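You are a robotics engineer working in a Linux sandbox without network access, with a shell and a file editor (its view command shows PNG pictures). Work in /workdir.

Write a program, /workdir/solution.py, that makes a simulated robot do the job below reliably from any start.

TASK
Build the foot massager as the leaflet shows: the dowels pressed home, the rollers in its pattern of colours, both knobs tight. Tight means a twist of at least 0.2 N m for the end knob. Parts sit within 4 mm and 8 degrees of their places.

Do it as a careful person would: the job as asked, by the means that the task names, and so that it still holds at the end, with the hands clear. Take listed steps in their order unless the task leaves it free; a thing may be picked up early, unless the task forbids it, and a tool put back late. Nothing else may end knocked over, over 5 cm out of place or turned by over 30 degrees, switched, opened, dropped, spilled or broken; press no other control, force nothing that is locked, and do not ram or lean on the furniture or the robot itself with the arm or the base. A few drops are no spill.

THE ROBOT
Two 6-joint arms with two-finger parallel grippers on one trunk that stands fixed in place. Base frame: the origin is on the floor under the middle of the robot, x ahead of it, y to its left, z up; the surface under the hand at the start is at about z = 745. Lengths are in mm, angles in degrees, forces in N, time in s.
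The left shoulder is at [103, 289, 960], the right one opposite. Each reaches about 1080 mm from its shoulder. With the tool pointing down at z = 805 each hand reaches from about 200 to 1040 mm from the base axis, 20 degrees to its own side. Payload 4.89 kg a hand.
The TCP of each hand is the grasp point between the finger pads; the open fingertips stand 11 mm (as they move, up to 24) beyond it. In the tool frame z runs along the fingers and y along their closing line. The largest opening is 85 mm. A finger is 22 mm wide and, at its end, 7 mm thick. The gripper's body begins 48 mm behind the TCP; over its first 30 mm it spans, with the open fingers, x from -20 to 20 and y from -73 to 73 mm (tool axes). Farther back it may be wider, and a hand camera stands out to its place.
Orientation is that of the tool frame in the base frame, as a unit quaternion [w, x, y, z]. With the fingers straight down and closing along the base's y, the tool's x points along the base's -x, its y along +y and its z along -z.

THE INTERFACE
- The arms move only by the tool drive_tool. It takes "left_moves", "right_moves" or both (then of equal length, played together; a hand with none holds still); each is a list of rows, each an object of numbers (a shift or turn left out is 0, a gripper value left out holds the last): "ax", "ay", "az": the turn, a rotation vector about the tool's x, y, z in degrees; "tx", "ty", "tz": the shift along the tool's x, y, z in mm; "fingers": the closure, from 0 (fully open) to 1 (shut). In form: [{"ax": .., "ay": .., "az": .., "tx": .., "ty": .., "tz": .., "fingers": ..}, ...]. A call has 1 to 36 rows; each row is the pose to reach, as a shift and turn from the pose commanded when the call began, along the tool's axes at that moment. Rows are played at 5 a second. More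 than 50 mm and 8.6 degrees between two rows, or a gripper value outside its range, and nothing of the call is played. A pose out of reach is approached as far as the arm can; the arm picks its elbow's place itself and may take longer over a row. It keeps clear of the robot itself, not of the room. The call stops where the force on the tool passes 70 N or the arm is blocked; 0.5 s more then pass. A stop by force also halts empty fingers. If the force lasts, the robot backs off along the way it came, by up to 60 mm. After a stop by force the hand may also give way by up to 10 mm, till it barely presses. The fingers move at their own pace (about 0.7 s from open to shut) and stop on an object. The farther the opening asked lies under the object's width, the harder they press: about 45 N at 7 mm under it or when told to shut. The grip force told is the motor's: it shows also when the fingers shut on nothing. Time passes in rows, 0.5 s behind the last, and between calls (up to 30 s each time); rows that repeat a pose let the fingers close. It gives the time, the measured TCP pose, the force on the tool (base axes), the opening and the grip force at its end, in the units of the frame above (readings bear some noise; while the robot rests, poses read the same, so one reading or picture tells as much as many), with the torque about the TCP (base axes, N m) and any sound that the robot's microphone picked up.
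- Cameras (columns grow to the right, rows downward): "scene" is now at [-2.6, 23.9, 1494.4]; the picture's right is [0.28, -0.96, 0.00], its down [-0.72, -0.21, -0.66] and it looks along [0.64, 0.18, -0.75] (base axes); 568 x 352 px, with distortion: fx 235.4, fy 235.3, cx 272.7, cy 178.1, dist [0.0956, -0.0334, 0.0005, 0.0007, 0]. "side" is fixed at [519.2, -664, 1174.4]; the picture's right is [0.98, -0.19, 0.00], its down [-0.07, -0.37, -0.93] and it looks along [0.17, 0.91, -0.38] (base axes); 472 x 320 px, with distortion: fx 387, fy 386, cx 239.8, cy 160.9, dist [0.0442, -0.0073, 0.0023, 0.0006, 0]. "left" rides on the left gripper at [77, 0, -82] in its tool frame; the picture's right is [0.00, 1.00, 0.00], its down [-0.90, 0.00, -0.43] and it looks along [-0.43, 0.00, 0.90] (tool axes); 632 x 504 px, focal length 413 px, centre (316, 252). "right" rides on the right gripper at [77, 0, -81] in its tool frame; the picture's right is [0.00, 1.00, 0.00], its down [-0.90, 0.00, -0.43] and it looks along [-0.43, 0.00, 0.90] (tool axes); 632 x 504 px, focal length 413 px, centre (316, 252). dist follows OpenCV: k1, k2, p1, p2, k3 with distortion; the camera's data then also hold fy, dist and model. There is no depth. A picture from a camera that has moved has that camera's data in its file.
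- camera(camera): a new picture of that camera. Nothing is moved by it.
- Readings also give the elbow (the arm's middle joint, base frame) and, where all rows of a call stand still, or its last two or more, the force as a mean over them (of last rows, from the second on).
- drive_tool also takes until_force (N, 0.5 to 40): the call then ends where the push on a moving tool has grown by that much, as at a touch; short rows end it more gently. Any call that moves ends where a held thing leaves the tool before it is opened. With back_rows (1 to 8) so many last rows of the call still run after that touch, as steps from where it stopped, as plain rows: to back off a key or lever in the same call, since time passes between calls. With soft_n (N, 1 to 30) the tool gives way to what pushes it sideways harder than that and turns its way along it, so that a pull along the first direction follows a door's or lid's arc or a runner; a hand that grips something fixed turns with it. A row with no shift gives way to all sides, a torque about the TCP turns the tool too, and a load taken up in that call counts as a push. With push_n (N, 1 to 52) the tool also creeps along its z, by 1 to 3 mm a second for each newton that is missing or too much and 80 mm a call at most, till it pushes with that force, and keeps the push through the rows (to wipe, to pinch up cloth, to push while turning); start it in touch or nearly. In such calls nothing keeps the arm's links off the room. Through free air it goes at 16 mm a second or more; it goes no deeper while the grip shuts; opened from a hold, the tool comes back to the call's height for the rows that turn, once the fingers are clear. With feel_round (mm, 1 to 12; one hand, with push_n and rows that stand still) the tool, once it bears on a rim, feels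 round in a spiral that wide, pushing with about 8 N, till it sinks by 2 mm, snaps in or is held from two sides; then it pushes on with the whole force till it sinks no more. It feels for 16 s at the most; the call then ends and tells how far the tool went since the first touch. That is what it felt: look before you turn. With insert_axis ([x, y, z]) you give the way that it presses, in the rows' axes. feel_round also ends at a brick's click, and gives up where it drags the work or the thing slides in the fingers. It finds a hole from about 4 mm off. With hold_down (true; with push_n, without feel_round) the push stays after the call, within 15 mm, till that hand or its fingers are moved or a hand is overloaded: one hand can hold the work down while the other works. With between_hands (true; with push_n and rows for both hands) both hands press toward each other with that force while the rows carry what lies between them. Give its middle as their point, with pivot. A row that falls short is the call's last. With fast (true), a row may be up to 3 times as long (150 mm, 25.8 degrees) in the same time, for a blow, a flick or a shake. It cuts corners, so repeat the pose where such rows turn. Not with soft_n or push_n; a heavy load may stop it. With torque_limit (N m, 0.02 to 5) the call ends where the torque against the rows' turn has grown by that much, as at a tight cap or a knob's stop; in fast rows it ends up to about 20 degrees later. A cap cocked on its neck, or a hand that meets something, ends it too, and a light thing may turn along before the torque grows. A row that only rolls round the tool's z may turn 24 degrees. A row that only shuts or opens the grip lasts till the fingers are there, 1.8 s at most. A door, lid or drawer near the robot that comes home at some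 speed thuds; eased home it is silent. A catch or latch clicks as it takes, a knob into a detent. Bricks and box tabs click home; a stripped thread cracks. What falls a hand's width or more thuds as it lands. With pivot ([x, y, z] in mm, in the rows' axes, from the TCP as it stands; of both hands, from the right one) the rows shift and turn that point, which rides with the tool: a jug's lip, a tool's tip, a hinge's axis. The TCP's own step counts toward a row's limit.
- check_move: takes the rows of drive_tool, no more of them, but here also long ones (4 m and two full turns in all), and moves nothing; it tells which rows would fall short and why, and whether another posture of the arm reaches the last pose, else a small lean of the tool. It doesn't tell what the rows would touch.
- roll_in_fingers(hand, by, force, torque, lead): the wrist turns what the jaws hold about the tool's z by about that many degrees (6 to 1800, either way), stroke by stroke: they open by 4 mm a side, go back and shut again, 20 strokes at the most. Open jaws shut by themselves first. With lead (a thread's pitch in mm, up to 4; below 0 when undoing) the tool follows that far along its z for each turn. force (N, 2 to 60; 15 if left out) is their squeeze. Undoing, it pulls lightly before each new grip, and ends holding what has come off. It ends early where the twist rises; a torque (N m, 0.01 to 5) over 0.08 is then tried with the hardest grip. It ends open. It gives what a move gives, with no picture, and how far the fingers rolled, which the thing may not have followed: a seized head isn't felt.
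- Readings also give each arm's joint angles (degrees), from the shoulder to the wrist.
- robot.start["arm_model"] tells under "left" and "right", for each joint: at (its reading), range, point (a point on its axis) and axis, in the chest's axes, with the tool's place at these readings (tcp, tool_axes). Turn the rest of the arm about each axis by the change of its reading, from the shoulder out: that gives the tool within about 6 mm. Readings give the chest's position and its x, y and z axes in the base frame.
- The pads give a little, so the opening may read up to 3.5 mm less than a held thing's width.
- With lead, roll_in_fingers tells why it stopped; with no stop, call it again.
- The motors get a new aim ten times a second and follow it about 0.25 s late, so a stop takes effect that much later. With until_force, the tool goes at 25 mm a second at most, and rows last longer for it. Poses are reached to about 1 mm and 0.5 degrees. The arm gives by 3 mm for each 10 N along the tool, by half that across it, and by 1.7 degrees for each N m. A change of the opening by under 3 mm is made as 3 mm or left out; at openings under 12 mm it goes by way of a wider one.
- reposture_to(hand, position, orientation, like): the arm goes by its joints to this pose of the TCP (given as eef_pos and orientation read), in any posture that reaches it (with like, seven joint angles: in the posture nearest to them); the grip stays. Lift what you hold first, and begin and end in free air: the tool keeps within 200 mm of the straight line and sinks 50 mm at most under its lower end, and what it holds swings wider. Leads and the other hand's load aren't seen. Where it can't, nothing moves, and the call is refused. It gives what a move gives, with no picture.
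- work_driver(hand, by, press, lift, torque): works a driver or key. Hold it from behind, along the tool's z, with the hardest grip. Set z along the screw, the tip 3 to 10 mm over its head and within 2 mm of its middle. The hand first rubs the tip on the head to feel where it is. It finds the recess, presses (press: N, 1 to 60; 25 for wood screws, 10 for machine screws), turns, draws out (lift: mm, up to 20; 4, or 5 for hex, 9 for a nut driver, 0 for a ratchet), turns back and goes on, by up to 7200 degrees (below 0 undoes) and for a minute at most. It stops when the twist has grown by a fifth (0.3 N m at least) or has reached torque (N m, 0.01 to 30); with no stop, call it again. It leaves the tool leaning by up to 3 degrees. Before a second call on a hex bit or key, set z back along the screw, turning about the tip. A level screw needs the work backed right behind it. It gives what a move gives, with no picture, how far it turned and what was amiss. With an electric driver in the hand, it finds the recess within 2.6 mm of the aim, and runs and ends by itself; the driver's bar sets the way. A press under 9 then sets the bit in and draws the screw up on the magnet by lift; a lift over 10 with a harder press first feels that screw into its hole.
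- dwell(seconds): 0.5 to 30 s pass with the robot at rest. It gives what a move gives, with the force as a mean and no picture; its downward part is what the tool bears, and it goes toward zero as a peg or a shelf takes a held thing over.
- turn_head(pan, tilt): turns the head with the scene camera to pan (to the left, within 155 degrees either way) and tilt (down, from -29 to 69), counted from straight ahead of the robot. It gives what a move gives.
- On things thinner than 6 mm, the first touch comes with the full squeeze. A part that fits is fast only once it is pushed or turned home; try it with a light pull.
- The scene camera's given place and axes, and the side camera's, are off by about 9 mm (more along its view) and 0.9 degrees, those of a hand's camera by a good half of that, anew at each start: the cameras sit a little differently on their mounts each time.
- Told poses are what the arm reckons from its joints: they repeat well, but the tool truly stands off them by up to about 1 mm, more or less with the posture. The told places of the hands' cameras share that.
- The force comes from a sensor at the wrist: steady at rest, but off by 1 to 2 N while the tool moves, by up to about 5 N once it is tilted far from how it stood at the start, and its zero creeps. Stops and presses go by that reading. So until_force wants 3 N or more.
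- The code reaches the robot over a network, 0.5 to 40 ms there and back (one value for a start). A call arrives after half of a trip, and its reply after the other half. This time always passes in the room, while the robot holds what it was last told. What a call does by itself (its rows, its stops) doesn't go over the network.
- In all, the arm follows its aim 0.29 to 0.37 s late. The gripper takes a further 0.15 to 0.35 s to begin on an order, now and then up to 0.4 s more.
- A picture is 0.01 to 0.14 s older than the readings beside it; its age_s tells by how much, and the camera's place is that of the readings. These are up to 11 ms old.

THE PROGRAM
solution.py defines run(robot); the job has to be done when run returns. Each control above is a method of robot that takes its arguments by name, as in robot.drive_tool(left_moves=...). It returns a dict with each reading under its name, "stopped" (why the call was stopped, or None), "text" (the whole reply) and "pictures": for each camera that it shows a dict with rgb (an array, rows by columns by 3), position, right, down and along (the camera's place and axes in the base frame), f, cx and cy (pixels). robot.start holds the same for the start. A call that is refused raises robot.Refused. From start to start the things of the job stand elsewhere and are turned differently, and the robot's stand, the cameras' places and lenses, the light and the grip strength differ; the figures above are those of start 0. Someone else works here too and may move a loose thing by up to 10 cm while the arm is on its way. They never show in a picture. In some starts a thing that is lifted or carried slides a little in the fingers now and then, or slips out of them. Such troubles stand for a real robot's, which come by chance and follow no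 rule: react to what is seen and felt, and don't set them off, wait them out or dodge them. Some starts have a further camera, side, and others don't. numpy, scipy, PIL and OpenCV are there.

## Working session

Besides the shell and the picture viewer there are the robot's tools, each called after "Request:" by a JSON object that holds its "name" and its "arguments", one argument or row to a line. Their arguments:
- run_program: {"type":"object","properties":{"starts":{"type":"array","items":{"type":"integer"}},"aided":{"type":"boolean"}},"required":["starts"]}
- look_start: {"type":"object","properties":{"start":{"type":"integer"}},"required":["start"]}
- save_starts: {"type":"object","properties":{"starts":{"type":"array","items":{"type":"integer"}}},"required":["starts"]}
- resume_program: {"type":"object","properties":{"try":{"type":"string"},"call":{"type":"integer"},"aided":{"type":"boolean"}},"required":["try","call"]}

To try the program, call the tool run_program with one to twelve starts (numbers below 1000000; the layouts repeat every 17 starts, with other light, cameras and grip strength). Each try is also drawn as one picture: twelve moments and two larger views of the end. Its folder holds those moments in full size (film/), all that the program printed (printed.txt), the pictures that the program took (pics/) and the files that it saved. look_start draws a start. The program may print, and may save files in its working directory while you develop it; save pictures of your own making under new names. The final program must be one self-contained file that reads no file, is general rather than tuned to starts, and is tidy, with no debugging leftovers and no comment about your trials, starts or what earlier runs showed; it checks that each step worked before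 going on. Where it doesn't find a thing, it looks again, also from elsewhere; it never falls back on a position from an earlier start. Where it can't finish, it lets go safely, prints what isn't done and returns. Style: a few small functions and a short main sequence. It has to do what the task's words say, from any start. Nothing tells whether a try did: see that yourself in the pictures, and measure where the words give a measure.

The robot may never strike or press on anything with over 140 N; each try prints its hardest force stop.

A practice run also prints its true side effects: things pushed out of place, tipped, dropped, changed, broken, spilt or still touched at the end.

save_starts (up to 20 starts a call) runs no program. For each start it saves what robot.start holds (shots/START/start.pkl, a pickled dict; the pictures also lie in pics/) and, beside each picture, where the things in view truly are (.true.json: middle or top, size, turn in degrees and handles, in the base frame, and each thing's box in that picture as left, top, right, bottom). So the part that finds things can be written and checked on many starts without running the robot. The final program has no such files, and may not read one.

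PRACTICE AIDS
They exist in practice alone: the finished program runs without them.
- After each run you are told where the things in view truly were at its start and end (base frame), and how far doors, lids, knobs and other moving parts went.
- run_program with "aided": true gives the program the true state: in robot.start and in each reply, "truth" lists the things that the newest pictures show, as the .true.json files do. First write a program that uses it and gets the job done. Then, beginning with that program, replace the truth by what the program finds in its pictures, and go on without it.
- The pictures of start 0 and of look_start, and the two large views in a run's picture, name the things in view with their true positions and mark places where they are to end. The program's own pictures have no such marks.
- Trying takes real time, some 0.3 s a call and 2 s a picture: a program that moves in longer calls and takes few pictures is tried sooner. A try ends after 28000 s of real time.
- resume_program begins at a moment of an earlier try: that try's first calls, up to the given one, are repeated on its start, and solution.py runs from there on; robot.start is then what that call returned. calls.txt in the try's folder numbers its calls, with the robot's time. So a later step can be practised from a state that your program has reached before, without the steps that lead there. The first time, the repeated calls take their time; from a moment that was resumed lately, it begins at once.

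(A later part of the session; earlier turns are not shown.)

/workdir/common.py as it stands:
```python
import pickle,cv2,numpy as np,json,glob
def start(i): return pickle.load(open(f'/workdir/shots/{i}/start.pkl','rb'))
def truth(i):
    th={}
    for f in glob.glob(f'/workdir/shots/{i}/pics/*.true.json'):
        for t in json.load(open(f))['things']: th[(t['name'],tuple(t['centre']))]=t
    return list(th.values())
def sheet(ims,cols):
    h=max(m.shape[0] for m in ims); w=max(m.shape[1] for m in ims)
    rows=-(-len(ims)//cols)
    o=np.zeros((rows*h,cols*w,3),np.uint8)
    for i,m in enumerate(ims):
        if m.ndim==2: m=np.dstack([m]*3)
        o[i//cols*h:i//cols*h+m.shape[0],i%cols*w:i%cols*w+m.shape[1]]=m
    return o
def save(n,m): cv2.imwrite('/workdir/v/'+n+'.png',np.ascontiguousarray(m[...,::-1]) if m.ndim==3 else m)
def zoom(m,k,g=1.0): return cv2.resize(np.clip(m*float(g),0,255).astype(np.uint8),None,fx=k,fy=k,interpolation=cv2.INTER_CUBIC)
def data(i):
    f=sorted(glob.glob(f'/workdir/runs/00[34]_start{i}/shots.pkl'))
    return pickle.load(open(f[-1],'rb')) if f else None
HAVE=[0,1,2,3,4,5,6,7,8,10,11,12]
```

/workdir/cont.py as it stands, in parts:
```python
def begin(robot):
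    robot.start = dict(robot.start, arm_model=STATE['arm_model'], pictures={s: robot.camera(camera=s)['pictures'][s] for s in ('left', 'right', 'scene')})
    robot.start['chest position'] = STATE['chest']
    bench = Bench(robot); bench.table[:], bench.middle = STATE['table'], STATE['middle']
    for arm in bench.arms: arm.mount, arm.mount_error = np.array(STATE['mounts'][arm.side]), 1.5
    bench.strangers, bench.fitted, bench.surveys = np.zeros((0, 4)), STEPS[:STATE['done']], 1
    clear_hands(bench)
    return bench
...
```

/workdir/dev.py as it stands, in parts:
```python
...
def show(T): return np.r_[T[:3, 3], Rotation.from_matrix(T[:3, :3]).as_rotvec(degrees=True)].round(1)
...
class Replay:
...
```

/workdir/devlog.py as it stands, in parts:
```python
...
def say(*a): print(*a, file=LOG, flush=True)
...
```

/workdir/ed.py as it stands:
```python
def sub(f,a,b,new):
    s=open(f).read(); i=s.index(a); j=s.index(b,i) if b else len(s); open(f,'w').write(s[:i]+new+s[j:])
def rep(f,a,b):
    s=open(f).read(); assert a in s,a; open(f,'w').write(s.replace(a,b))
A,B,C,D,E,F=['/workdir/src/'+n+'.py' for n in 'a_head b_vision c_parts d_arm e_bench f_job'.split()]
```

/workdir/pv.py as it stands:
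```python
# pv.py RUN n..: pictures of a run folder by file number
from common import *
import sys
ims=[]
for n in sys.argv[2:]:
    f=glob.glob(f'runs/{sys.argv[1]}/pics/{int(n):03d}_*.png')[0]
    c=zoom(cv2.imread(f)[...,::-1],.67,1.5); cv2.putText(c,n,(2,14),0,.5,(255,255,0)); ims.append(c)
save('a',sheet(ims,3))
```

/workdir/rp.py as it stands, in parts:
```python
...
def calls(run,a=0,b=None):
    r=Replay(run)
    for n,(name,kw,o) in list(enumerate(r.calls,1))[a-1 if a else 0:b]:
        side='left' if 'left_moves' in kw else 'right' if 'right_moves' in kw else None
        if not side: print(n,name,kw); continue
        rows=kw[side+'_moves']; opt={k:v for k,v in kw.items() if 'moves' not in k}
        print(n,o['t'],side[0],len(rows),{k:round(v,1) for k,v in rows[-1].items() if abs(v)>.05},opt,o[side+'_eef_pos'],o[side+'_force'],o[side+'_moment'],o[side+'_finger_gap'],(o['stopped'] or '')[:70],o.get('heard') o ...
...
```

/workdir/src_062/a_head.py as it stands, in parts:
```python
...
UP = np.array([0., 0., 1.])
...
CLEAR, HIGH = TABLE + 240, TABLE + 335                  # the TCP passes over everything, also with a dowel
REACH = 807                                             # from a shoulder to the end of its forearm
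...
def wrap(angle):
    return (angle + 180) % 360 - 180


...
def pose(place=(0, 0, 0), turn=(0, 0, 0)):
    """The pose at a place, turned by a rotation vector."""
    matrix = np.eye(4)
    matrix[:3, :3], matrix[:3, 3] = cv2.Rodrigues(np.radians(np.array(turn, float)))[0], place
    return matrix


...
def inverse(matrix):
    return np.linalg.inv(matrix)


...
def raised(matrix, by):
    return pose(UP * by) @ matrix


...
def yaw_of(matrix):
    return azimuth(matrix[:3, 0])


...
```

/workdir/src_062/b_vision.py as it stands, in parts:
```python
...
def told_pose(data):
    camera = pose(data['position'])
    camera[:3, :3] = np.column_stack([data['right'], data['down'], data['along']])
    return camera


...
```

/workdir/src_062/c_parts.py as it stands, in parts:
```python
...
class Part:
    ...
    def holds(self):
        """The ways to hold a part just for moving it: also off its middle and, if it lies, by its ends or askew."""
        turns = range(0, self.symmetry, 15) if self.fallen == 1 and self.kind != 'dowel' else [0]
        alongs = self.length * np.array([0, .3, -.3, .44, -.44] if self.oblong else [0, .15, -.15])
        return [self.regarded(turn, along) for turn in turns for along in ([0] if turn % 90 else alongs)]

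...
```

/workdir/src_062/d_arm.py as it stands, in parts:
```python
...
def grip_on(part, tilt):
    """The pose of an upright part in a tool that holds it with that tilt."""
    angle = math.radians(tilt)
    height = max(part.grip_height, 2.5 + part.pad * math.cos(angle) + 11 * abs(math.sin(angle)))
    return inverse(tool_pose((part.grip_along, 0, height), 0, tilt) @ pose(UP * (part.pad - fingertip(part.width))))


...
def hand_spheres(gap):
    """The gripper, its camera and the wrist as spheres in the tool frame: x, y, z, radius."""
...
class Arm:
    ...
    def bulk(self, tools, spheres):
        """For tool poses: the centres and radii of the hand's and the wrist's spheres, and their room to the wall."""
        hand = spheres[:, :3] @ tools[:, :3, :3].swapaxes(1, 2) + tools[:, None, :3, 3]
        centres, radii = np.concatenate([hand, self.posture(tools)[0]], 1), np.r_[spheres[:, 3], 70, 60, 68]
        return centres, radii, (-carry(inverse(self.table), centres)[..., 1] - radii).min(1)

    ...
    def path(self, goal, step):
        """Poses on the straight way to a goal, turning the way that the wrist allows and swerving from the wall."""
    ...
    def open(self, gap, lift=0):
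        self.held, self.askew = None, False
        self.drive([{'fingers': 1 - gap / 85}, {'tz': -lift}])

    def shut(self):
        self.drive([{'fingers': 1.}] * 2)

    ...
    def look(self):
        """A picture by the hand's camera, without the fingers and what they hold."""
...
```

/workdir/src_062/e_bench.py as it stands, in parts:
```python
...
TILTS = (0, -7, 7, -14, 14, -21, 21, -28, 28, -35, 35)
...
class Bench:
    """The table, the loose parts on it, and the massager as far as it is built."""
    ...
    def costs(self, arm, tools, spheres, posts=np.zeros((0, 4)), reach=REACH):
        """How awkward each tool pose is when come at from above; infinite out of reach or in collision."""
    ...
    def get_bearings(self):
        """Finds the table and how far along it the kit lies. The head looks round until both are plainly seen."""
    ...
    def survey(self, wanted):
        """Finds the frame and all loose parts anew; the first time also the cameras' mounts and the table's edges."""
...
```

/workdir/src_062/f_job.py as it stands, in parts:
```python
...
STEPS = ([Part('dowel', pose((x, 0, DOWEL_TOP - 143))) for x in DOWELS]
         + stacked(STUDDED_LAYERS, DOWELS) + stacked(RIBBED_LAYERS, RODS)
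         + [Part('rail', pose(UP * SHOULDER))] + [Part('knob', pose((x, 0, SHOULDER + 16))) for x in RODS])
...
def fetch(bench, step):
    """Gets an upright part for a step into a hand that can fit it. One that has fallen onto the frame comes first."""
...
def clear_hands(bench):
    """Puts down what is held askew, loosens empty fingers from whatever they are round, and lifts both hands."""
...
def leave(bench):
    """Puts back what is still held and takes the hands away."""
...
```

```bash
cd /workdir; sed -n 790,1082p solution.py
```

```text
            raise Setback(f'a {self.held.kind} part no longer sat between the pads')


# ---------------------------------------------------------------- the workplace

Choice = namedtuple('Choice', 'cost tool')
TILTS = (0, -7, 7, -14, 14, -21, 21, -28, 28, -35, 35)


def cost_of(choice):
    return choice[0]


def cheapest(choices):
    return min(choices, key=cost_of, default=Choice(np.inf, None))


class Bench:
    """The table, the loose parts on it, and the massager as far as it is built."""

    def __init__(self, robot):
        self.robot = robot
        self.working = self.middle = self.frame = self.strangers = self.sought = None
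        self.parts, self.fitted, self.surveys, self.holds_tried = [], [], 0, []
        self.fixtures = np.zeros((0, 4))                # the strangers that were there from the beginning
        self.table = pose()
        self.arms = [Arm(robot, side, self.table) for side in ('left', 'right')]

    # What is where.

    def on_frame(self, part):
        """A fitted part, whose pose is kept relative to the frame, where it now is."""
        return Part(part.kind, self.frame.pose @ part.pose)

    def others(self, part):
        return [other for other in self.parts if not part or other.apart(part) > 12]

    def posts(self, ignoring=None):
        """All that stands on the table, as upright cylinders: x, y, radius, top."""
        things = self.others(ignoring) + [self.on_frame(part) for part in self.fitted]
        posts = [post for part in things + [self.frame] for post in part.posts()]
        rods = [[*carry(self.frame.pose, (x, 0, 0))[:2], 6, TABLE + ROD_TOP] for x in RODS]
        return np.vstack([posts, rods, self.strangers])

    def seen_from_above(self, picture, frame, fitted, height):
        """A picture without what the pegs and the fitted parts hide of the frame at some height."""
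        bodies = [cylinder(8, 0, ROD_TOP, x) for x in RODS] + [carry(part.pose, part.body(2)) for part in fitted]
        return picture.without(carry(frame, body.clip((-np.inf, -np.inf, height)))
                               for body in bodies if body[:, 2].max() > height + 5)

    def fit_frame(self, pictures, guess, fitted, pegs=DOWELS + RODS, reaches=(12, 6, 3, 2)):
        """The frame's pose by its base and by what is uppermost on some pegs, and the share of these that is seen."""
        outlines, uppermost = {BASE_TOP: list(KINDS['frame'].outlines), ROD_TOP: []}, {}
        for x in pegs:
            stack = [part for part in fitted if part.kind == 'rail' or part.place[0] == x]
            covers = [part for part in stack if part.kind not in ('dowel', 'knob')][-1:]
            covered = max([BASE_TOP] + [part.place[2] + part.height for part in covers])
            uppermost.update(dict.fromkeys(covers, covered))
            rod = [(6, covered, SHOULDER), (TIP, max(covered, SHOULDER), ROD_TOP)]
            bare = rod if x in RODS else [(6, covered, DOWEL_TOP)] * bool(stack)
            outlines[ROD_TOP] += [(peg(radius, bottom - 1, top, radius / 4, x), ANY)
                                  for radius, bottom, top in bare if top - bottom > 20]
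            if x in DOWELS and stack and covered < DOWEL_TOP:
                outlines[ROD_TOP].append((circle(4, DOWEL_TOP, x), BRIGHT))
        for part, height in uppermost.items():
            outlines.setdefault(height, []).extend((carry(part.pose, body), cue) for body, cue in part.on_frame)
        views = [(self.seen_from_above(picture, guess, fitted, height), outlines[height])
                 for picture in pictures for height in outlines if outlines[height]]
        return locate(views, pose([*guess[:2, 3], TABLE], UP * yaw_of(guess)), (5, 5, .7, 0, 0, 3), reaches)

    def measure_frame(self, pictures, added=(), pegs=DOWELS + RODS):
        """Sets the frame's pose right, if it is seen about where it was."""
        fitted = self.fitted + list(added)
        found, share = self.fit_frame(pictures, self.frame.pose, fitted, pegs)
        if share < .6:
            roughly, _ = self.fit_frame(pictures, self.frame.pose, fitted, pegs, (36, 24, 12, 6))
            found, share = max((found, share), self.fit_frame(pictures, roughly, fitted, pegs), key=share_of)
        if share > .46:
            self.frame.pose = found
        return share > .46

    def costs(self, arm, tools, spheres, posts=np.zeros((0, 4)), reach=REACH):
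        """How awkward each tool pose is when come at from above; infinite out of reach or in collision."""
        tools = np.array(tools)
        housing, stretch, roll = arm.posture(tools)
        centres, radii, wall = arm.bulk(tools, spheres)
        distance = np.linalg.norm(posts[:, :2] - tools[:, :2, 3].mean(0), axis=1)
        posts = posts[distance < np.where(posts[:, 3] > TABLE + 100, 380, 220)]
        aside = np.linalg.norm(centres[:, :, None, :2] - posts[:, :2], axis=-1) - posts[:, 2]
        apart = np.hypot(np.maximum(aside, 0), np.maximum(centres[..., 2:] - posts[:, 3], 0)) - radii[:, None]
        room = np.minimum(wall, apart.min((1, 2), initial=99))
        from_other_arm = np.linalg.norm(housing - arm.base * (1, -1, 1), axis=-1).min(1)
        possible = (room > 1) & (stretch < reach) & (stretch > 260) & (abs(roll) < 165) & (from_other_arm > 380)
        cost = 2 * np.maximum(12 - room, 0) + .3 * np.maximum(stretch - 770, 0) + .02 * abs(roll)
        return np.where(possible, cost, np.inf)

    def best_pose(self, arm, part, tilt, where, posts, slant):
        """The best way to hold a part at a pose with that tilt. With slant, the way down need not be plumb."""
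        yaws = yaw_of(where) + np.arange(0, 360, part.symmetry)
        tools = np.array([pose(place_of(where), UP * yaw) for yaw in yaws]) @ inverse(grip_on(part, tilt))
        above = [raised(tool, CLEAR - tool[2, 3]) for tool in tools]
        spheres = hand_spheres(part.span + 14)
        cost = self.costs(arm, tools, spheres, posts) + self.costs(arm, above, spheres, reach=REACH + 35 * slant)
        return Choice(cost.min() + abs(tilt) / 2, tools[cost.argmin()])

    # Looking.

    def get_bearings(self):
        """Finds the table and how far along it the kit lies. The head looks round until both are plainly seen."""
        pan, tilt = self.robot.start['head pan, tilt']
        for turn in 0, 25, -25, 50, -50:
            self.robot.turn_head(pan=pan + turn, tilt=tilt)
            scene = Picture(data := self.robot.camera(camera='scene')['pictures']['scene'], told_pose(data))
            corner, edge_seen = find_table([scene], pose(UP * TABLE), np.arange(-80, 80, 2), 1200)
            self.table[:] = corner @ pose((0, -25, 0))
            wood = wooden_things(scene, self.table)
            if edge_seen > 500 and len(wood) > 400:
                self.middle = np.median(wood)
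                return
        raise Setback('the table with the kit was not seen')

    def use(self, arm):
        """Gets the other arm out of the way."""
        for idle in self.arms:
            if idle is not arm and self.working in (idle, None):
                self.park(idle)
        self.working = arm
        return arm

    def park(self, arm):
        """Takes a hand up beside the head, where the other arm passes under it."""
        yaws = yaw_of(self.table) + arm.sign * np.arange(10, -61, -10)
        tools = [tool_pose(arm.base + 240 * heading(yaw) + 460 * UP, yaw, 0) for yaw in yaws]
        arm.travel(tools[np.argmin(self.costs(arm, tools, arm.spheres()) + np.arange(len(tools)))])

    def view(self, arm, point, yaw, height=HIGH):
        """A picture of a point from high above, as near to looking along yaw as the arm can."""
        ways = list(product(range(-60, 61, 15), range(0, -36, -7), (0, 60, 120)))
        tools = [viewpoint(point - short * heading(yaw + turn), yaw + turn, tilt, height) for turn, tilt, short in ways]
        cost = self.costs(arm, tools, arm.spheres()) + abs(np.array(ways)) @ (.4, 1, .5)
        if np.isfinite(cost.min()):
            self.use(arm).travel(tools[cost.argmin()], None if arm.held else 85)
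            return arm.look()

    def sweep(self):
        """Each arm's pictures of its half of the kit, from elsewhere each time, and from all round a sought place."""
        turn, shift = ((0, 0), (25, 40), (-25, -40), (45, -20), (-45, 20))[self.surveys % 5]
        self.surveys += 1
        views = {}
        for arm in self.arms:
            spots = [carry(self.table, (depth, min(self.middle + arm.sign * along + shift, -130), 0))
                     for depth, alongs in ((110, (390, 190, -10)), (330, (-10, 190, 390))) for along in alongs]
            if self.sought is not None and arm.sign * (carry(inverse(self.table), self.sought)[1] - self.middle) > 0:
                spots += [self.sought + 100 * heading(turn + angle) for angle in range(0, 360, 72)]
            taken = [self.view(arm, spot, yaw_of(self.table) + turn) for spot in spots]
            views[arm] = [picture for picture in taken if picture]
        return views

    def survey(self, wanted):
        """Finds the frame and all loose parts anew; the first time also the cameras' mounts and the table's edges."""
        if self.middle is None:
            self.get_bearings()
        views = self.sweep()
        pictures = sum(views.values(), [])
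        if self.strangers is None:
            for arm in self.arms:
                arm.mount, arm.mount_error = calibrate(views[arm], arm.told_mount, self.table, self.middle), 1.5
            self.table[:], _ = find_table(pictures, self.table, np.arange(-3, 3.1, .5), 100)
        self.find_planks(Survey(pictures, self.table, self.middle))
        chart = Survey([self.seen_from_above(picture, self.frame.pose, self.fitted, BASE_TOP) for picture in pictures],
                       self.table, self.middle)
        self.parts += chart.loose_parts([self.frame] + self.parts)
        kinds = [part.kind for part in self.parts + self.fitted + [arm.held for arm in self.arms if arm.held]]
        if kinds.count(wanted) < [step.kind for step in STEPS].count(wanted):
            self.parts += chart.strays(wanted, [self.frame] + self.parts, self.fixtures)
        self.strangers = chart.strangers([self.frame] + self.parts)
        if not len(self.fixtures):
            self.fixtures = self.strangers

    def find_planks(self, chart):
        """The frame is the plank that has its rods; another one is the rail."""
        planks, fits = list(islice(chart.candidates('frame', [], .6), 3)), []
        for plank in planks:
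            plank.confirmed(chart.showing(plank))
            if heading(yaw_of(plank.pose)) @ self.table[:3, 1] < 0:
                plank.pose = plank.pose @ pose(turn=UP * 180)
            fits.append((*self.fit_frame(chart.showing(plank), plank.pose, self.fitted), plank))
        found, share, frame = max(fits, key=share_of, default=(None, 0, None))
        rails = [Part('rail', plank.pose) for plank in planks if plank is not frame]
        rails = [rail for rail in rails if rail.confirmed(chart.showing(rail))]
        if share < .5 or not (rails or self.fitted):
            raise Setback('the frame and the rail were not both found')
        self.frame, self.parts = Part('frame', found), rails[:1]


# ---------------------------------------------------------------- the job

def stacked(layers, pegs):
    return [Part(kind, pose((x, 0, BASE_TOP + KINDS[kind].height * n)))
            for n, layer in enumerate(layers) for kind, x in zip(layer, pegs)]


# The parts in the leaflet's order, each at its pose on the frame.
STEPS = ([Part('dowel', pose((x, 0, DOWEL_TOP - 143))) for x in DOWELS]
         + stacked(STUDDED_LAYERS, DOWELS) + stacked(RIBBED_LAYERS, RODS)
         + [Part('rail', pose(UP * SHOULDER))] + [Part('knob', pose((x, 0, SHOULDER + 16))) for x in RODS])

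# The heights of a part's underside where it first meets the frame, and where it is surely on its way.
ENTRY = {'dowel': (BASE_TOP, BASE_TOP - 3.5), 'red': (DOWEL_TOP, DOWEL_TOP - 10), 'brown': (DOWEL_TOP, DOWEL_TOP - 10),
         'ribbed': (ROD_TOP, SHOULDER - 10), 'rail': (ROD_TOP, SHOULDER + 4), 'knob': (ROD_TOP, ROD_TOP + 4)}
# How a part is felt in: mm a row, the forces at which to stop in turn, how many places are tried and how far apart.
Feel = namedtuple('Feel', 'speed forces places spacing')
FEEL = {'dowel': Feel(1.5, [14, 18, 10], 13, 1.7), 'red': Feel(5, [9], 13, 2.3), 'brown': Feel(5, [9], 13, 2.3),
        'ribbed': Feel(4, [10], 13, 2.3), 'rail': Feel(1.5, [4, 12], 19, 1.2), 'knob': Feel(2, [5], 7, 2)}
HONEYCOMB = sorted((i * heading(0) + j * heading(60) for i, j in product(range(-2, 3), repeat=2)), key=np.linalg.norm)


def best_take(bench, arm, part, tilt):
    return bench.best_pose(arm, part, tilt, part.pose, bench.posts(ignoring=part), slant=True)


def best_put(bench, arm, step, tilt):
    """The best way to hold a part on the frame, as far down its peg as the hand has room."""
    if step.kind == 'knob' and tilt or step.kind == 'rail' and tilt < -14:
        return Choice(np.inf, None)
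    goal, posts = bench.on_frame(step), bench.posts()
    heights = np.arange(0, max(ENTRY[step.kind][1] - step.place[2] - 8, 1), 10)
    ways = [bench.best_pose(arm, goal, tilt, raised(goal.pose, height), posts, slant=step.kind == 'rail')
            for height in heights]
    return cheapest(Choice(way.cost + height / 3, way.tool) for way, height in zip(ways, heights))


def close_looks(bench, arm, part, tool):
    """Pictures of a part: first from over it, then from two other sides, since something tall may hide it."""
    yield arm.look()
    yield from filter(None, (bench.view(arm, part.place, yaw_and_tilt(tool)[0] + turn, CLEAR) for turn in (90, -90)))


def pick(bench, arm, part, tool):
    """Takes a loose part, after a close look at it."""
    above, others = raised(tool, 90), bench.others(part)
    bench.use(arm).travel(above, part.span + 16)
    if not any(part.confirmed([picture], (16, 8, 4, 2)) for picture in close_looks(bench, arm, part, tool)):
        raise Setback(f'a {part.kind} part was no longer in its place')
    if arm.tool[2, 3] > above[2, 3] + 10:
        arm.travel(above, part.span + 16)
    yaw, tilt = yaw_and_tilt(tool)
    upright = part.pose @ pose(turn=UP * part.symmetry * round((yaw - yaw_of(part.pose)) / part.symmetry))
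    tool = upright @ inverse(grip_on(part, tilt))
    deeper = 4 if part.kind == 'dowel' and part.fallen else 0   # so thin a part needs the fingertips on the table
    if arm.move(raised(tool, -deeper), until_force=6) and arm.tool[2, 3] > tool[2, 3] + 4:
        raise Setback(f'the fingers met something on the way to a {part.kind} part')
    arm.shut()
    if not part.width - 3 < arm.gap < part.span + 3:
        raise Setback(f'the fingers missed a {part.kind} part')
    bench.parts, arm.held, arm.grip = others, part, inverse(arm.tool) @ upright
    arm.grip[1, 3] = grip_on(part, tilt)[1, 3]
    part.pose, arm.first_grip, arm.tilt = upright, arm.grip, round(tilt)
    arm.move(raised(arm.tool, 30), step=15)
    arm.rise(arm.safe_height())


def put_down(bench, arm, tool):
    """Stands the held part on the table, or a dowel in its stand."""
    part = arm.held
    level = part.place[2] if part.kind == 'dowel' and not part.fallen else TABLE
    tool = raised(tool, level - (tool @ arm.grip)[2, 3])
    arm.travel(raised(tool, 40))
    arm.move(raised(tool, -6), step=10, until_force=4)
    where = pose([*place_of(arm.load())[:2], level], UP * (yaw_of(arm.load()) - part.turn))
    bench.parts.append(Part(part.kind, where, part.fallen))
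    arm.open(part.span + 14)
    arm.rise(arm.safe_height())


def put_back(bench, arm):
    put_down(bench, arm, best_take(bench, arm, arm.held, arm.tilt).tool)


def free_spots(bench, part):
    """The part as it could stand elsewhere on the table, with room around it."""
    places = grid(bench.table, np.arange(70, 380, 50), np.arange(bench.middle - 400, min(bench.middle + 400, -120), 50))
    spots = [Part(part.kind, pose(place, UP * yaw), part.fallen)
             for place in places.reshape(-1, 3) for yaw in range(0, part.symmetry, 45)]
    posts = bench.posts(ignoring=part)
    return [spot for spot in spots if (spot.distance_to(posts) - posts[:, 2]).min() > 22]


def relay(bench, parts, user, user_tilt):
    """Moves one of some parts, by whatever hold gets it, to a free spot where an arm can take it with a tilt."""
    ways = [(best_take(bench, arm, hold, tilt).cost + 2 * (hold.span - hold.width) + abs(hold.grip_along)
             + 8 * bench.holds_tried.count((arm, tilt)), hold, arm, tilt)
            for part in parts for hold in part.holds() for arm in bench.arms for tilt in TILTS + (42, 50)]
```

```bash
cd /workdir; python3 - <<'E'
import glob,json,os
fs=sorted(glob.glob('runs/063_start330/pics/*.png'))
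print(' '.join(os.path.basename(f)[:-4].replace('_left','l').replace('_right','r').replace('_scene','s') for f in fs[45:62]))
E
python3 pv.py 063_start330 398 401 403 442 447 533 580 627 672 719 722 770
```

```text
291l 294l 301l 312l 315l 322l 330l 335r 341r 353r 357l 366l 368l 370l 372l 374l 376l
```

View /workdir/v/a.png

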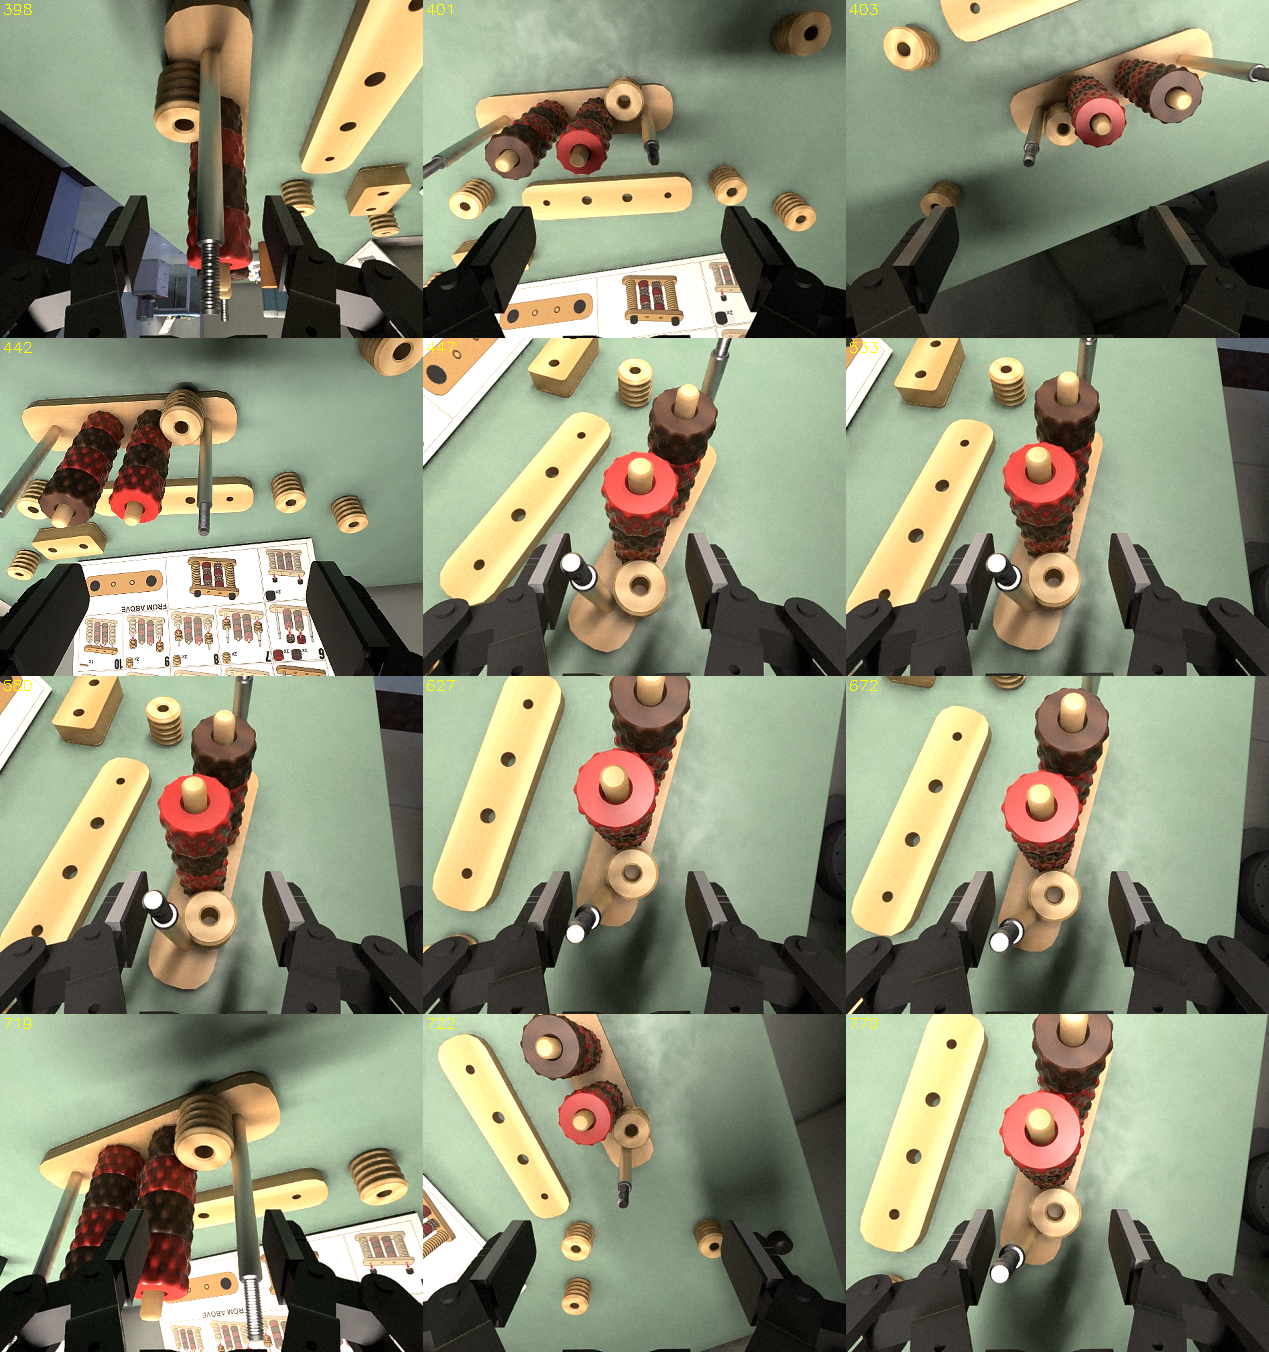

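```bash
cd /workdir; cat dev.py; echo ------; cat mkstate.py; echo ------; cat cont.py; echo ------; cat mk.sh; echo -----; cat devlog.py; echo ----; cat t83.py; cat runs/063_start330/pics/447_left.json; ls runs/063_start330/pics | head -40 | tr '\n' ' '
```

```text
from common import *
import sys,time
for f in sorted(glob.glob('/workdir/src/*.py')): exec(compile(open(f).read(),f,'exec'))
np.set_printoptions(suppress=True,precision=2,linewidth=220)
def overlay(pic,items,k=2,g=1.4):
    im=zoom(pic.data['rgb'],k,g); im[cv2.resize(pic.shown,None,fx=k,fy=k,interpolation=0)==0]//=2
    for T,outl in items:
        for b,c in outl:
            e=trace(pic,inverse(pic.pose)@T,b,c,2)
            h=cv2.convexHull(((pic.project(carry(T,b))+.5)*k*16).astype('i4')); cv2.polylines(im,[h],True,(255,255,0),1,cv2.LINE_AA,4)
            for u in e.pixels: cv2.circle(im,tuple(((u+.5)*k).astype(int)),1,(255,0,255),-1)
    return im
def say(*a): print(*a)
def show(T): return np.r_[T[:3, 3], Rotation.from_matrix(T[:3, :3]).as_rotvec(degrees=True)].round(1)
def true_frame(T): return None
class Replay:
    class Refused(Exception): pass
    class End(BaseException): pass
    def __init__(s,run):
        s.start,s.calls=pickle.load(open(f'/workdir/runs/{run}/calls.pkl','rb')); s.n=0; s.truth=None
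    def reply(s,n):
        o=dict(s.calls[n][2])
        if o.get('pictures'): o['pictures']={k:dict(p,rgb=cv2.imdecode(p['rgb'],1)) for k,p in o['pictures'].items()}
        return o
    def __getattr__(s,name):
        def call(**kw):
            if s.n>=len(s.calls) or s.calls[s.n][0]!=name: raise s.End(f'diverged at {s.n}')
            s.n+=1; o=s.reply(s.n-1); s.truth=o.get('truth') or s.truth; s.t=o.get('t',0); return o
        return call
------
# mkstate.py RUN NMAX: state_lit.py with the bench's state by call NMAX
import pickle,numpy as np,dev,sys,os
def bench_at(run,nmax):
    src=open(f'/workdir/runs/{run}/solution.py').read().split('# ---- dev logging')[0]
    g={'say':lambda *a:None,'show':dev.show,'true_frame':lambda T:None,'print':lambda *a:None}; exec(src,g)
    r=dev.Replay(run); r.calls=r.calls[:nmax]; r.t=0; B=[]; oi=g['Bench'].__init__
    def init(s,*a): B.append(s); oi(s,*a)
    g['Bench'].__init__=init
    try: g['run'](r)
    except dev.Replay.End as e: print(e)
    return r,B[0]
if __name__=='__main__':
    r,b=bench_at(sys.argv[1],int(sys.argv[2]))
    st=dict(arm_model={k:{'point':np.array(v['point']).tolist()} for k,v in r.start['arm_model'].items()},chest=list(r.start['chest position']),
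        mounts={a.side:a.mount.tolist() for a in b.arms},frame=b.frame.pose.tolist(),table=b.table.tolist(),middle=float(b.middle),done=len(b.fitted))
    open(sys.argv[3] if len(sys.argv)>3 else '/workdir/state_lit.py','w').write('\nSTATE = '+repr(st)+'\n')
------

def begin(robot):
    robot.start = dict(robot.start, arm_model=STATE['arm_model'], pictures={s: robot.camera(camera=s)['pictures'][s] for s in ('left', 'right', 'scene')})
    robot.start['chest position'] = STATE['chest']
    bench = Bench(robot); bench.table[:], bench.middle = STATE['table'], STATE['middle']
    for arm in bench.arms: arm.mount, arm.mount_error = np.array(STATE['mounts'][arm.side]), 1.5
    bench.strangers, bench.fitted, bench.surveys = np.zeros((0, 4)), STEPS[:STATE['done']], 1
    clear_hands(bench)
    return bench
def run(robot):
    bench = begin(robot)
    last = max(n for n, step in enumerate(STEPS) if step.kind == STEPS[STATE['done']].kind)
    print(all(do_step(bench, step) for step in STEPS[STATE['done']:last + 1]))
    leave(bench)
------
#!/bin/sh
# mk.sh [extra files]: builds solution.py
cd /workdir && cat src/*.py "$@" > solution.py && python3 -c "import ast;ast.parse(open('/workdir/solution.py').read())" && wc -l solution.py
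-----


# ---- dev logging
import pickle, time, traceback
LOG = open('log.txt', 'w')
def say(*a): print(*a, file=LOG, flush=True)
np.set_printoptions(suppress=True, precision=2, linewidth=250)
def show(T): return np.r_[T[:3, 3], Rotation.from_matrix(T[:3, :3]).as_rotvec(degrees=True)].round(1)
def true_frame(T):
    for t in REC.truth or []:
        if 'frame' in t['name']: return np.r_[T[:2, 3] - t['centre'][:2], wrap(2 * (yaw_of(T) - t['yaw'])) / 2].round(1)
class Recorder:
    def __init__(s, robot):
        s.r, s.start, s.Refused, s.calls, s.truth, s.t = robot, robot.start, robot.Refused, [], None, 0
    def __getattr__(s, name):
        def call(**kw):
            o = getattr(s.r, name)(**kw); rec = dict(o); s.t = o.get('t', s.t)
            if o.get('truth'): s.truth = o['truth']
            if o.get('pictures'):
                rec['pictures'] = {k: dict(p, rgb=cv2.imencode('.png', p['rgb'], [cv2.IMWRITE_PNG_COMPRESSION, 1])[1]) for k, p in o['pictures'].items()}
            s.calls.append((name, kw, rec))
            if o.get('heard') or (o.get('stopped') and 'as much as was asked' not in o['stopped']): say('   !', len(s.calls), round(s.t), name, o.get('heard'), (o.get('stopped') or '')[:120])
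            for k in o:
                if 'leant' in k or 'out of reach' in k: say('   ! leant/reach', len(s.calls), k, str(o[k])[:100])
            return o
        return call
real_run = run
def run(robot):
    global REC
    REC = Recorder(robot)
    try: real_run(REC)
    except Exception: say(traceback.format_exc()); print('CRASH')
    finally: pickle.dump((robot.start, REC.calls), open('calls.pkl', 'wb'))
----
# first surveys of recorded runs with the current code: pictures are taken from the record, wherever they were taken
from dev import *
import dev,os
from collections import Counter
def first_survey(run):
    r=Replay(run); b=Bench(r); sc=r.start['pictures']['scene']
    class R:
        start=r.start
        def turn_head(s,**k): pass
        def camera(s,camera): return {'pictures':{camera:s.d}}
    b.robot=R(); b.robot.d=sc; b.get_bearings(); T0=b.table.copy()
    looks=[n for n,c in enumerate(r.calls) if c[0]=='camera' and c[1]['camera']!='scene']
    def sweep():
        V={}; it=iter(looks)
        for a in b.arms:
            V[a]=[]
        for n in looks[:12]:
            side=r.calls[n][1]['camera']; a=b.arms[side=='right']
            if side=='left' and V[b.arms[1]] or len(V[a])==6: break
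            a.read(r.reply(n-1)); a.robot=R(); a.robot.d=r.reply(n)['pictures'][side]; V[a].append(a.look())
        return V
    b.sweep=sweep; out=[]
    dev.say=lambda *a: out.append(a[5] if 'calib' in a[0] else [round(float(x[1]),2) for x in a[1]])
    of=dev.find_table
    def ft(*a): x=of(*a); out.append(round(x[1])); return x
    dev.find_table=ft
    try: b.survey('dowel'); res=''.join(f'{k[:3]}{v} ' for k,v in sorted(Counter(p.kind for p in b.parts).items()))
    except Setback as e: res=str(e)
    dev.find_table=of
    print(run,show(inverse(T0)@b.table)[[0,1,5]],show(b.table)[[0,1,5]],str(out).replace('np.float64',''),res,flush=True)
    return b
if __name__=='__main__':
    for run in sys.argv[1:]:
        if os.path.exists(f'runs/{run}/calls.pkl'): first_survey(run)
{"position": [754.1, 174.6, 996.3], "right": [-0.9316, -0.3636, -0.0051], "down": [-0.3283, 0.847, -0.418], "along": [0.1564, -0.3878, -0.9084], "f": 413.3, "cx": 316.0, "cy": 252.0, "age_s": 0.033}000_left.json 000_left.png 000_right.json 000_right.png 000_scene.json 000_scene.png 000_side.json 000_side.png 002_scene.json 002_scene.png 006_left.json 006_left.png 008_left.json 008_left.png 011_left.json 011_left.png 013_left.json 013_left.png 015_left.json 015_left.png 018_left.json 018_left.png 025_right.json 025_right.png 027_right.json 027_right.png 030_right.json 030_right.png 032_right.json 032_right.png 034_right.json 034_right.png 037_right.json 037_right.png 041_right.json 041_right.png 050_right.json 050_right.png 058_right.json 058_right.png 
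```

Request:
{"name": "save_starts", "arguments": {
  "starts": [330]
}}

```text
shots/330: start.pkl, pics/000_scene.true.json, pics/000_right.true.json, pics/000_left.true.json, pics/000_side.true.json
```

```bash
cd /workdir; cat > t110.py <<'E'
# offline surveys from the pics of a final-build run (no calls.pkl)
from dev import *
import dev,json,os
class Pics:
    def __init__(s,run,start):
        s.run=run; s.start=pickle.load(open(f'shots/{start}/start.pkl','rb')); s.d=None
        s.files={int(os.path.basename(f)[:3]):f for f in glob.glob(f'runs/{run}/pics/*.png') if not os.path.basename(f).startswith('000')}
    Refused=Replay.Refused
    def turn_head(s,**k): pass
    def camera(s,camera): return {'pictures':{camera:s.d}}
    def load(s,n):
        f=s.files[n]; d=json.load(open(f[:-4]+'.json')); d['rgb']=cv2.imread(f)[...,::-1].copy(); s.d=d
        return os.path.basename(f)[4:-4]
    def pic(s,b,n,gap=85):
        side=s.load(n); a=b.arms[side=='right']; a.tool=told_pose(s.d)@inverse(a.told_mount); a.gap=gap
        return a,a.look()
    def sweep(s,b,ns):
        V={a:[] for a in b.arms}
        for n in ns:
            a,p=s.pic(b,n); V[a].append(p)
        return V
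    def between(s,a,b): return [n for n in sorted(s.files) if a<=n<=b]
def setup(run,start,first):
    r=Pics(run,start); b=Bench(r); r.load(2); b.get_bearings()
    b.sweep=lambda: r.sweep(b,first); b.survey('dowel'); return r,b
if __name__=='__main__':
    r,b=setup('063_start330',330,[6,8,11,13,15,18,25,27,30,32,34,37])
    st=dict(mounts=[a.mount for a in b.arms],table=b.table.copy(),middle=b.middle,fixtures=b.fixtures)
    pickle.dump(st,open('st330.pkl','wb'))
    b.fitted=STEPS[:10]
    for lo,hi in (366,393),(405,442),(453,490),(493,529):
        ns=r.between(lo,hi); b.sweep=lambda: r.sweep(b,ns); b.survey('ribbed')
        print(lo,show(b.frame.pose))
        for p in b.parts:
            if p.kind=='ribbed': print('   ',p.kind,p.fallen,p.leans,show(p.pose),round(p.share,2))
E
time timeout 480 python3 t110.py
```

```text
  calib 2 9 [ 1.4  5.9 -8.2] [-1.7  0.9 -0.1  0.5  0.7 -0.  -0.5  3.8  6.   1.5  4.   5.3  1.3] 0.98 [143 154]
  calib 2 7 [4.6 2.  9.1] [ 1.  -0.5  0.5 -0.1 -0.2  0.6 -0.6 -0.5 -1.4 -1.5 -0.5 -2.4  1.3] 0.95 [152 205]
  planks [(array([884.43,  97.01, 744.24]), np.float64(0.58)), (array([765.33,  89.59, 744.1 ]), np.float64(0.95))]
  planks [(array([884.72,  96.61, 743.84]), np.float64(0.37)), (array([766.95,  87.25, 745.03]), np.float64(0.73))]
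  strays [(array([757., 149., 759.]), 0, 0.84), (array([748.,  26., 762.]), 1, 0.65), (array([750.,  25., 758.]), 1, 0.64), (array([760., 148., 762.]), 1, 0.64), (array([751.,  25., 757.]), 1, 0.64), (array([761., 150., 761.]), 1, 0.63)]
  settle [756.76 148.79 759.46] False False [756.76 148.79 745.  ] 0
366 [767.   87.3 745.    0.    0.   82.6]
    ribbed 0 False [731.6 337.2 745.    0.    0.    0. ] 0.87
    ribbed 0 False [845.4 -73.6 745.    0.    0.    0. ] 0.89
    ribbed 0 False [893.1 254.  745.    0.    0.    0. ] 0.87
    ribbed 0 False [951.8 339.3 745.    0.    0.    0. ] 0.89
    ribbed 0 False [ 987.1 -201.1  745.     0.     0.     0. ] 1.0
    ribbed 0 False [756.8 148.8 759.5   0.    0.   82.6] 0.84
  planks [(array([884.61,  97.03, 743.46]), np.float64(0.35)), (array([766.6 ,  87.76, 744.64]), np.float64(0.79))]
  strays [(array([756., 149., 759.]), 0, 0.81), (array([750.,  25., 758.]), 1, 0.6), (array([749.,  25., 759.]), 1, 0.59), (array([749.,  25., 759.]), 1, 0.58), (array([749.,  24., 758.]), 1, 0.58), (array([750.,  24., 758.]), 1, 0.58)]
  settle [756.37 149.36 759.47] False False [756.37 149.36 745.  ] 0
405 [766.6  87.8 744.6   0.    0.   82.7]
    ribbed 0 False [730.9 337.3 745.    0.    0.    0. ] 0.92
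    ribbed 0 False [845.2 -72.7 745.    0.    0.    0. ] 1.0
    ribbed 0 False [892.4 254.  745.    0.    0.    0. ] 0.98
    ribbed 0 False [951.4 339.4 745.    0.    0.    0. ] 0.95
    ribbed 0 False [ 987.1 -199.7  745.     0.     0.     0. ] 1.0
    ribbed 0 False [756.4 149.4 759.5   0.    0.   82.7] 0.81
  planks [(array([885.35,  97.16, 743.66]), np.float64(0.38)), (array([765.6 ,  86.63, 744.67]), np.float64(0.69))]
  strays [(array([751.,  24., 756.]), 1, 0.51), (array([768., 150., 756.]), 1, 0.5), (array([759., 147., 761.]), 1, 0.49), (array([750.,  22., 757.]), 1, 0.49), (array([750.,  24., 758.]), 1, 0.48), (array([750.,  21., 757.]), 1, 0.47)]
453 [765.6  86.6 744.7   0.    0.   83.6]
    ribbed 0 False [732.1 337.4 745.    0.    0.    0. ] 0.9
    ribbed 0 False [846. -73. 745.   0.   0.   0.] 0.93
    ribbed 0 False [893.2 254.  745.    0.    0.    0. ] 0.92
    ribbed 0 False [952.  339.3 745.    0.    0.    0. ] 0.94
    ribbed 0 False [ 987.9 -200.7  745.     0.     0.     0. ] 0.99
  planks [(array([764.59,  86.67, 745.1 ]), np.float64(0.76)), (array([884.19,  97.13, 744.03]), np.float64(0.38))]
  strays [(array([757., 149., 761.]), 0, 0.84), (array([757., 149., 757.]), 1, 0.57), (array([746.,  25., 759.]), 1, 0.53), (array([768., 147., 756.]), 1, 0.52), (array([744.,  14., 760.]), 1, 0.52), (array([749.,  27., 765.]), 1, 0.51)]
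  settle [756.59 149.41 761.03] False False [756.59 149.41 745.  ] 0
493 [764.6  86.7 745.1   0.    0.   83.7]
    ribbed 0 False [731.  337.5 745.    0.    0.    0. ] 0.99
    ribbed 0 False [844.9 -72.4 745.    0.    0.    0. ] 1.0
    ribbed 0 False [892.2 254.1 745.    0.    0.    0. ] 1.0
    ribbed 0 False [951.1 339.5 745.    0.    0.    0. ] 0.97
    ribbed 0 False [ 987.2 -199.4  745.     0.     0.     0. ] 1.0
    ribbed 0 False [756.6 149.4 761.    0.    0.   83.7] 0.84
real	1m19.091s
user	1m17.348s
sys	0m1.267s
```

```bash
cd /workdir; cat > t111.py <<'E'
from t110 import *
st=pickle.load(open('st330.pkl','rb'))
r=Pics('063_start330',330); b=Bench(r); b.table[:]=st['table']; b.middle=st['middle']; b.fixtures=b.strangers=st['fixtures']
for a,m in zip(b.arms,st['mounts']): a.mount,a.mount_error=m,1.5
b.fitted=STEPS[:10]
dev.say=lambda *a:None
ns=r.between(366,393); b.sweep=lambda: r.sweep(b,ns); b.survey('ribbed')
part=b.parts[-1]
pickle.dump((b.frame.pose,[(p.kind,p.pose,p.fallen) for p in b.parts],b.strangers),open('st330b.pkl','wb'))
print(show(inverse(b.frame.pose)@part.pose))
posts=b.posts(ignoring=part)
def room(arm,tool,sph):
    c,rad,wall=arm.bulk(np.array([tool]),sph)
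    aside=np.linalg.norm(c[:,:,None,:2]-posts[:,:2],axis=-1)-posts[:,2]
    return (np.hypot(np.maximum(aside,0),np.maximum(c[...,2:]-posts[:,3],0))-rad[:,None]).min()
for hold in part.holds():
  for arm in b.arms:
    for tilt in TILTS+(42,50,60,70):
        for yaw in yaw_of(hold.pose)+np.arange(0,360,15):
            tool=pose(hold.place,UP*yaw)@inverse(grip_on(hold,tilt))
            c=b.costs(arm,[tool],hand_spheres(hold.span+14),posts)[0]+b.costs(arm,[raised(tool,CLEAR-tool[2,3])],hand_spheres(hold.span+14),reach=REACH+35)[0]
            if np.isfinite(c): print(arm.side,round(hold.grip_along),tilt,round(wrap(yaw-yaw_of(b.frame.pose))),round(c),[round(room(arm,tool,hand_spheres(g)),1) for g in (hold.span+14,hold.span+7,hold.span)])
E
time timeout 480 python3 t111.py
```

```text
[59.7 18.  14.4  0.   0.   0. ]
left 0 60 0 22 [np.float64(2.5), np.float64(-0.9), np.float64(-4.0)]
left 0 70 0 30 [np.float64(2.5), np.float64(-1.0), np.float64(-4.2)]
left 6 60 0 22 [np.float64(2.5), np.float64(-0.9), np.float64(-4.1)]
left 6 60 -15 19 [np.float64(3.6), np.float64(2.0), np.float64(0.9)]
left 6 70 0 41 [np.float64(2.6), np.float64(-1.0), np.float64(-4.5)]
left 6 70 -15 16 [np.float64(4.4), np.float64(2.7), np.float64(1.5)]
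right 6 35 75 27 [np.float64(1.1), np.float64(-0.2), np.float64(-1.1)]
right 6 42 75 26 [np.float64(1.4), np.float64(-0.1), np.float64(-1.1)]
right 6 50 75 26 [np.float64(1.7), np.float64(0.1), np.float64(-1.0)]
right 6 60 75 25 [np.float64(2.4), np.float64(0.6), np.float64(-0.6)]
right 6 70 75 23 [np.float64(3.2), np.float64(1.3), np.float64(0.0)]
left -6 -35 -105 22 [np.float64(1.1), np.float64(-0.2), np.float64(-1.1)]
left -6 70 0 23 [np.float64(1.5), np.float64(-1.3), np.float64(-3.6)]
right -6 -35 -105 24 [np.float64(1.1), np.float64(-0.2), np.float64(-1.1)]
real	0m13.638s
user	0m13.693s
sys	0m0.161s
```

```bash
cd /workdir; python3 - <<'E'
import glob,os,pickle,numpy as np
fs=sorted(int(os.path.basename(f)[:3]) for f in glob.glob('runs/063_start330/pics/*.png') if not os.path.basename(f).startswith('000'))
cs=[l.split() for l in open('runs/063_start330/calls.txt')]
cam=[int(c[0]) for c in cs if c[-1]=='camera']
print(len(fs),len(cam)); print([(f,c) for f,c in zip(fs,cam) if 350<f<460])
print([' '.join(c) for c in cs if c[0].isdigit() and 318<int(c[0])<336])
st=pickle.load(open('st330.pkl','rb')); s=pickle.load(open('shots/330/start.pkl','rb'))
S=dict(arm_model={k:{'point':np.array(v['point']).tolist()} for k,v in s['arm_model'].items()},chest=list(s['chest position']),
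  mounts=dict(zip(('left','right'),[m.tolist() for m in st['mounts']])),table=st['table'].tolist(),middle=float(st['middle']),done=10)
open('st330.py','w').write('\nSTATE = '+repr(S)+'\n')
E
grep -n "DEV" src/f_job.py | cut -c1-170
```

```text
220 220
[(353, 309), (357, 313), (366, 321), (368, 323), (370, 325), (372, 327), (374, 329), (376, 331), (380, 335), (383, 337), (385, 339), (387, 341), (389, 343), (391, 345), (393, 347), (398, 351), (401, 354), (403, 356), (405, 358), (407, 360), (409, 362), (411, 364), (413, 366), (415, 368), (418, 370), (420, 372), (422, 374), (424, 376), (426, 378), (429, 381), (431, 383), (433, 385), (435, 387), (437, 389), (439, 391), (442, 393), (447, 398), (453, 404), (455, 406), (458, 408)]
['319 561.5 s drive_tool', '320 563.8 s drive_tool', '321 563.8 s camera', '322 565.5 s drive_tool', '323 565.5 s camera', '324 567.4 s drive_tool', '325 567.4 s camera', '326 569.2 s drive_tool', '327 569.2 s camera', '328 571.3 s drive_tool', '329 571.3 s camera', '330 573.2 s drive_tool', '331 573.2 s camera', '332 581.1 s drive_tool', '333 583.0 s drive_tool', '334 586.7 s drive_tool', '335 586.7 s camera']
48:    say(' pick', part.kind, part.fallen, part.place, arm.side, np.round(yaw_and_tilt(tool)))  # DEV
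51:    before = part.place  # DEV
53:        say('  unseen', round(part.share, 2))  # DEV
55:    say('  seen', round(part.share, 2), part.place - before)  # DEV
65:    say('  gap', arm.gap, show(inverse(grip_on(part, tilt)) @ inverse(arm.tool) @ upright))  # DEV
84:    say('  down', part.kind, show(arm.load()), arm.force)  # DEV
112:    say(' relay', hold.turn, hold.span, hold.grip_along, min(ways, key=cost_of)[0], cost)  # DEV
132:    say(' cost', np.round(cost))  # DEV
211:    say('  gauge', round(slid, 1), arm.force)  # DEV
224:        say('  try', touched, show(inverse(goal) @ arm.load()), 'z', round(arm.load()[2, 3] - TABLE, 1), arm.force)  # DEV
233:        say('  JAMMED', arm.force)  # DEV
252:    say(' put', np.round(yaw_and_tilt(put.tool)), 'at', place_of(goal))  # DEV
300:        say('  on', round(share, 2), carry(found - bench.on_frame(step).pose, top))  # DEV
327:        say('  upright', arm.gap, arm.force)  # DEV
329:        say('  upright', place_of(arm.tool) - place_of(tool), arm.force)  # DEV
331:        say('  upright', place_of(arm.tool) - place_of(tool), arm.force)  # DEV
341:    say('  touch', place_of(arm.tool) - place_of(tool), arm.force)  # DEV
347:        say('  press', place_of(arm.tool) - place_of(tool), arm.force, arm.heard)  # DEV
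366:                say('  pinch', arm.gap, arm.force)  # DEV
374:    say('  turn', round(by), place_of(arm.tool), round(float(arm.posture(arm.tool)[2])), arm.force, arm.moment, arm.gap, bool(arm.stopped))  # DEV
451:                say('  survey', dict(__import__('collections').Counter(p.kind for p in bench.parts)))  # DEV
456:            say('SETBACK', len(bench.robot.calls), setback)  # DEV
474:        say('STEP', step.kind, step.place, 'call', len(robot.calls), 't', robot.t)  # DEV
```

```bash
cd /workdir; cat > cont330.py <<'E'

def run(robot):
    bench = begin(robot)
    for attempt in range(4):
        try:
            clear_hands(bench); bench.survey('ribbed')
            arm = fetch(bench, STEPS[10]); say('GOT', arm.side, show(arm.load())); break
        except Setback as e:
            say('SETBACK', len(robot.calls), e)
    leave(bench)
E
sed -n '/^def begin/,/return bench/p' cont.py > begin.py; sed -i '1i\\' begin.py
python3 - <<'E'
from ed import *
rep(F,"""    arm.shut()
    if not part.width - 3 < arm.gap""","""    arm.shut()
    say('  shut', arm.gap, arm.force, show(inverse(tool) @ arm.tool))  # DEV
    if not part.width - 3 < arm.gap""")
E
./mk.sh st330.py begin.py cont330.py devlog.py
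```

```text
1523 solution.pyTraceback (most recent call last):
  File "<stdin>", line 2, in <module>
  File "/workdir/ed.py", line 4, in rep
    s=open(f).read(); assert a in s,a; open(f,'w').write(s.replace(a,b))
                             ^^^^^^
AssertionError:     arm.shut()
    if not part.width - 3 < arm.gap
```

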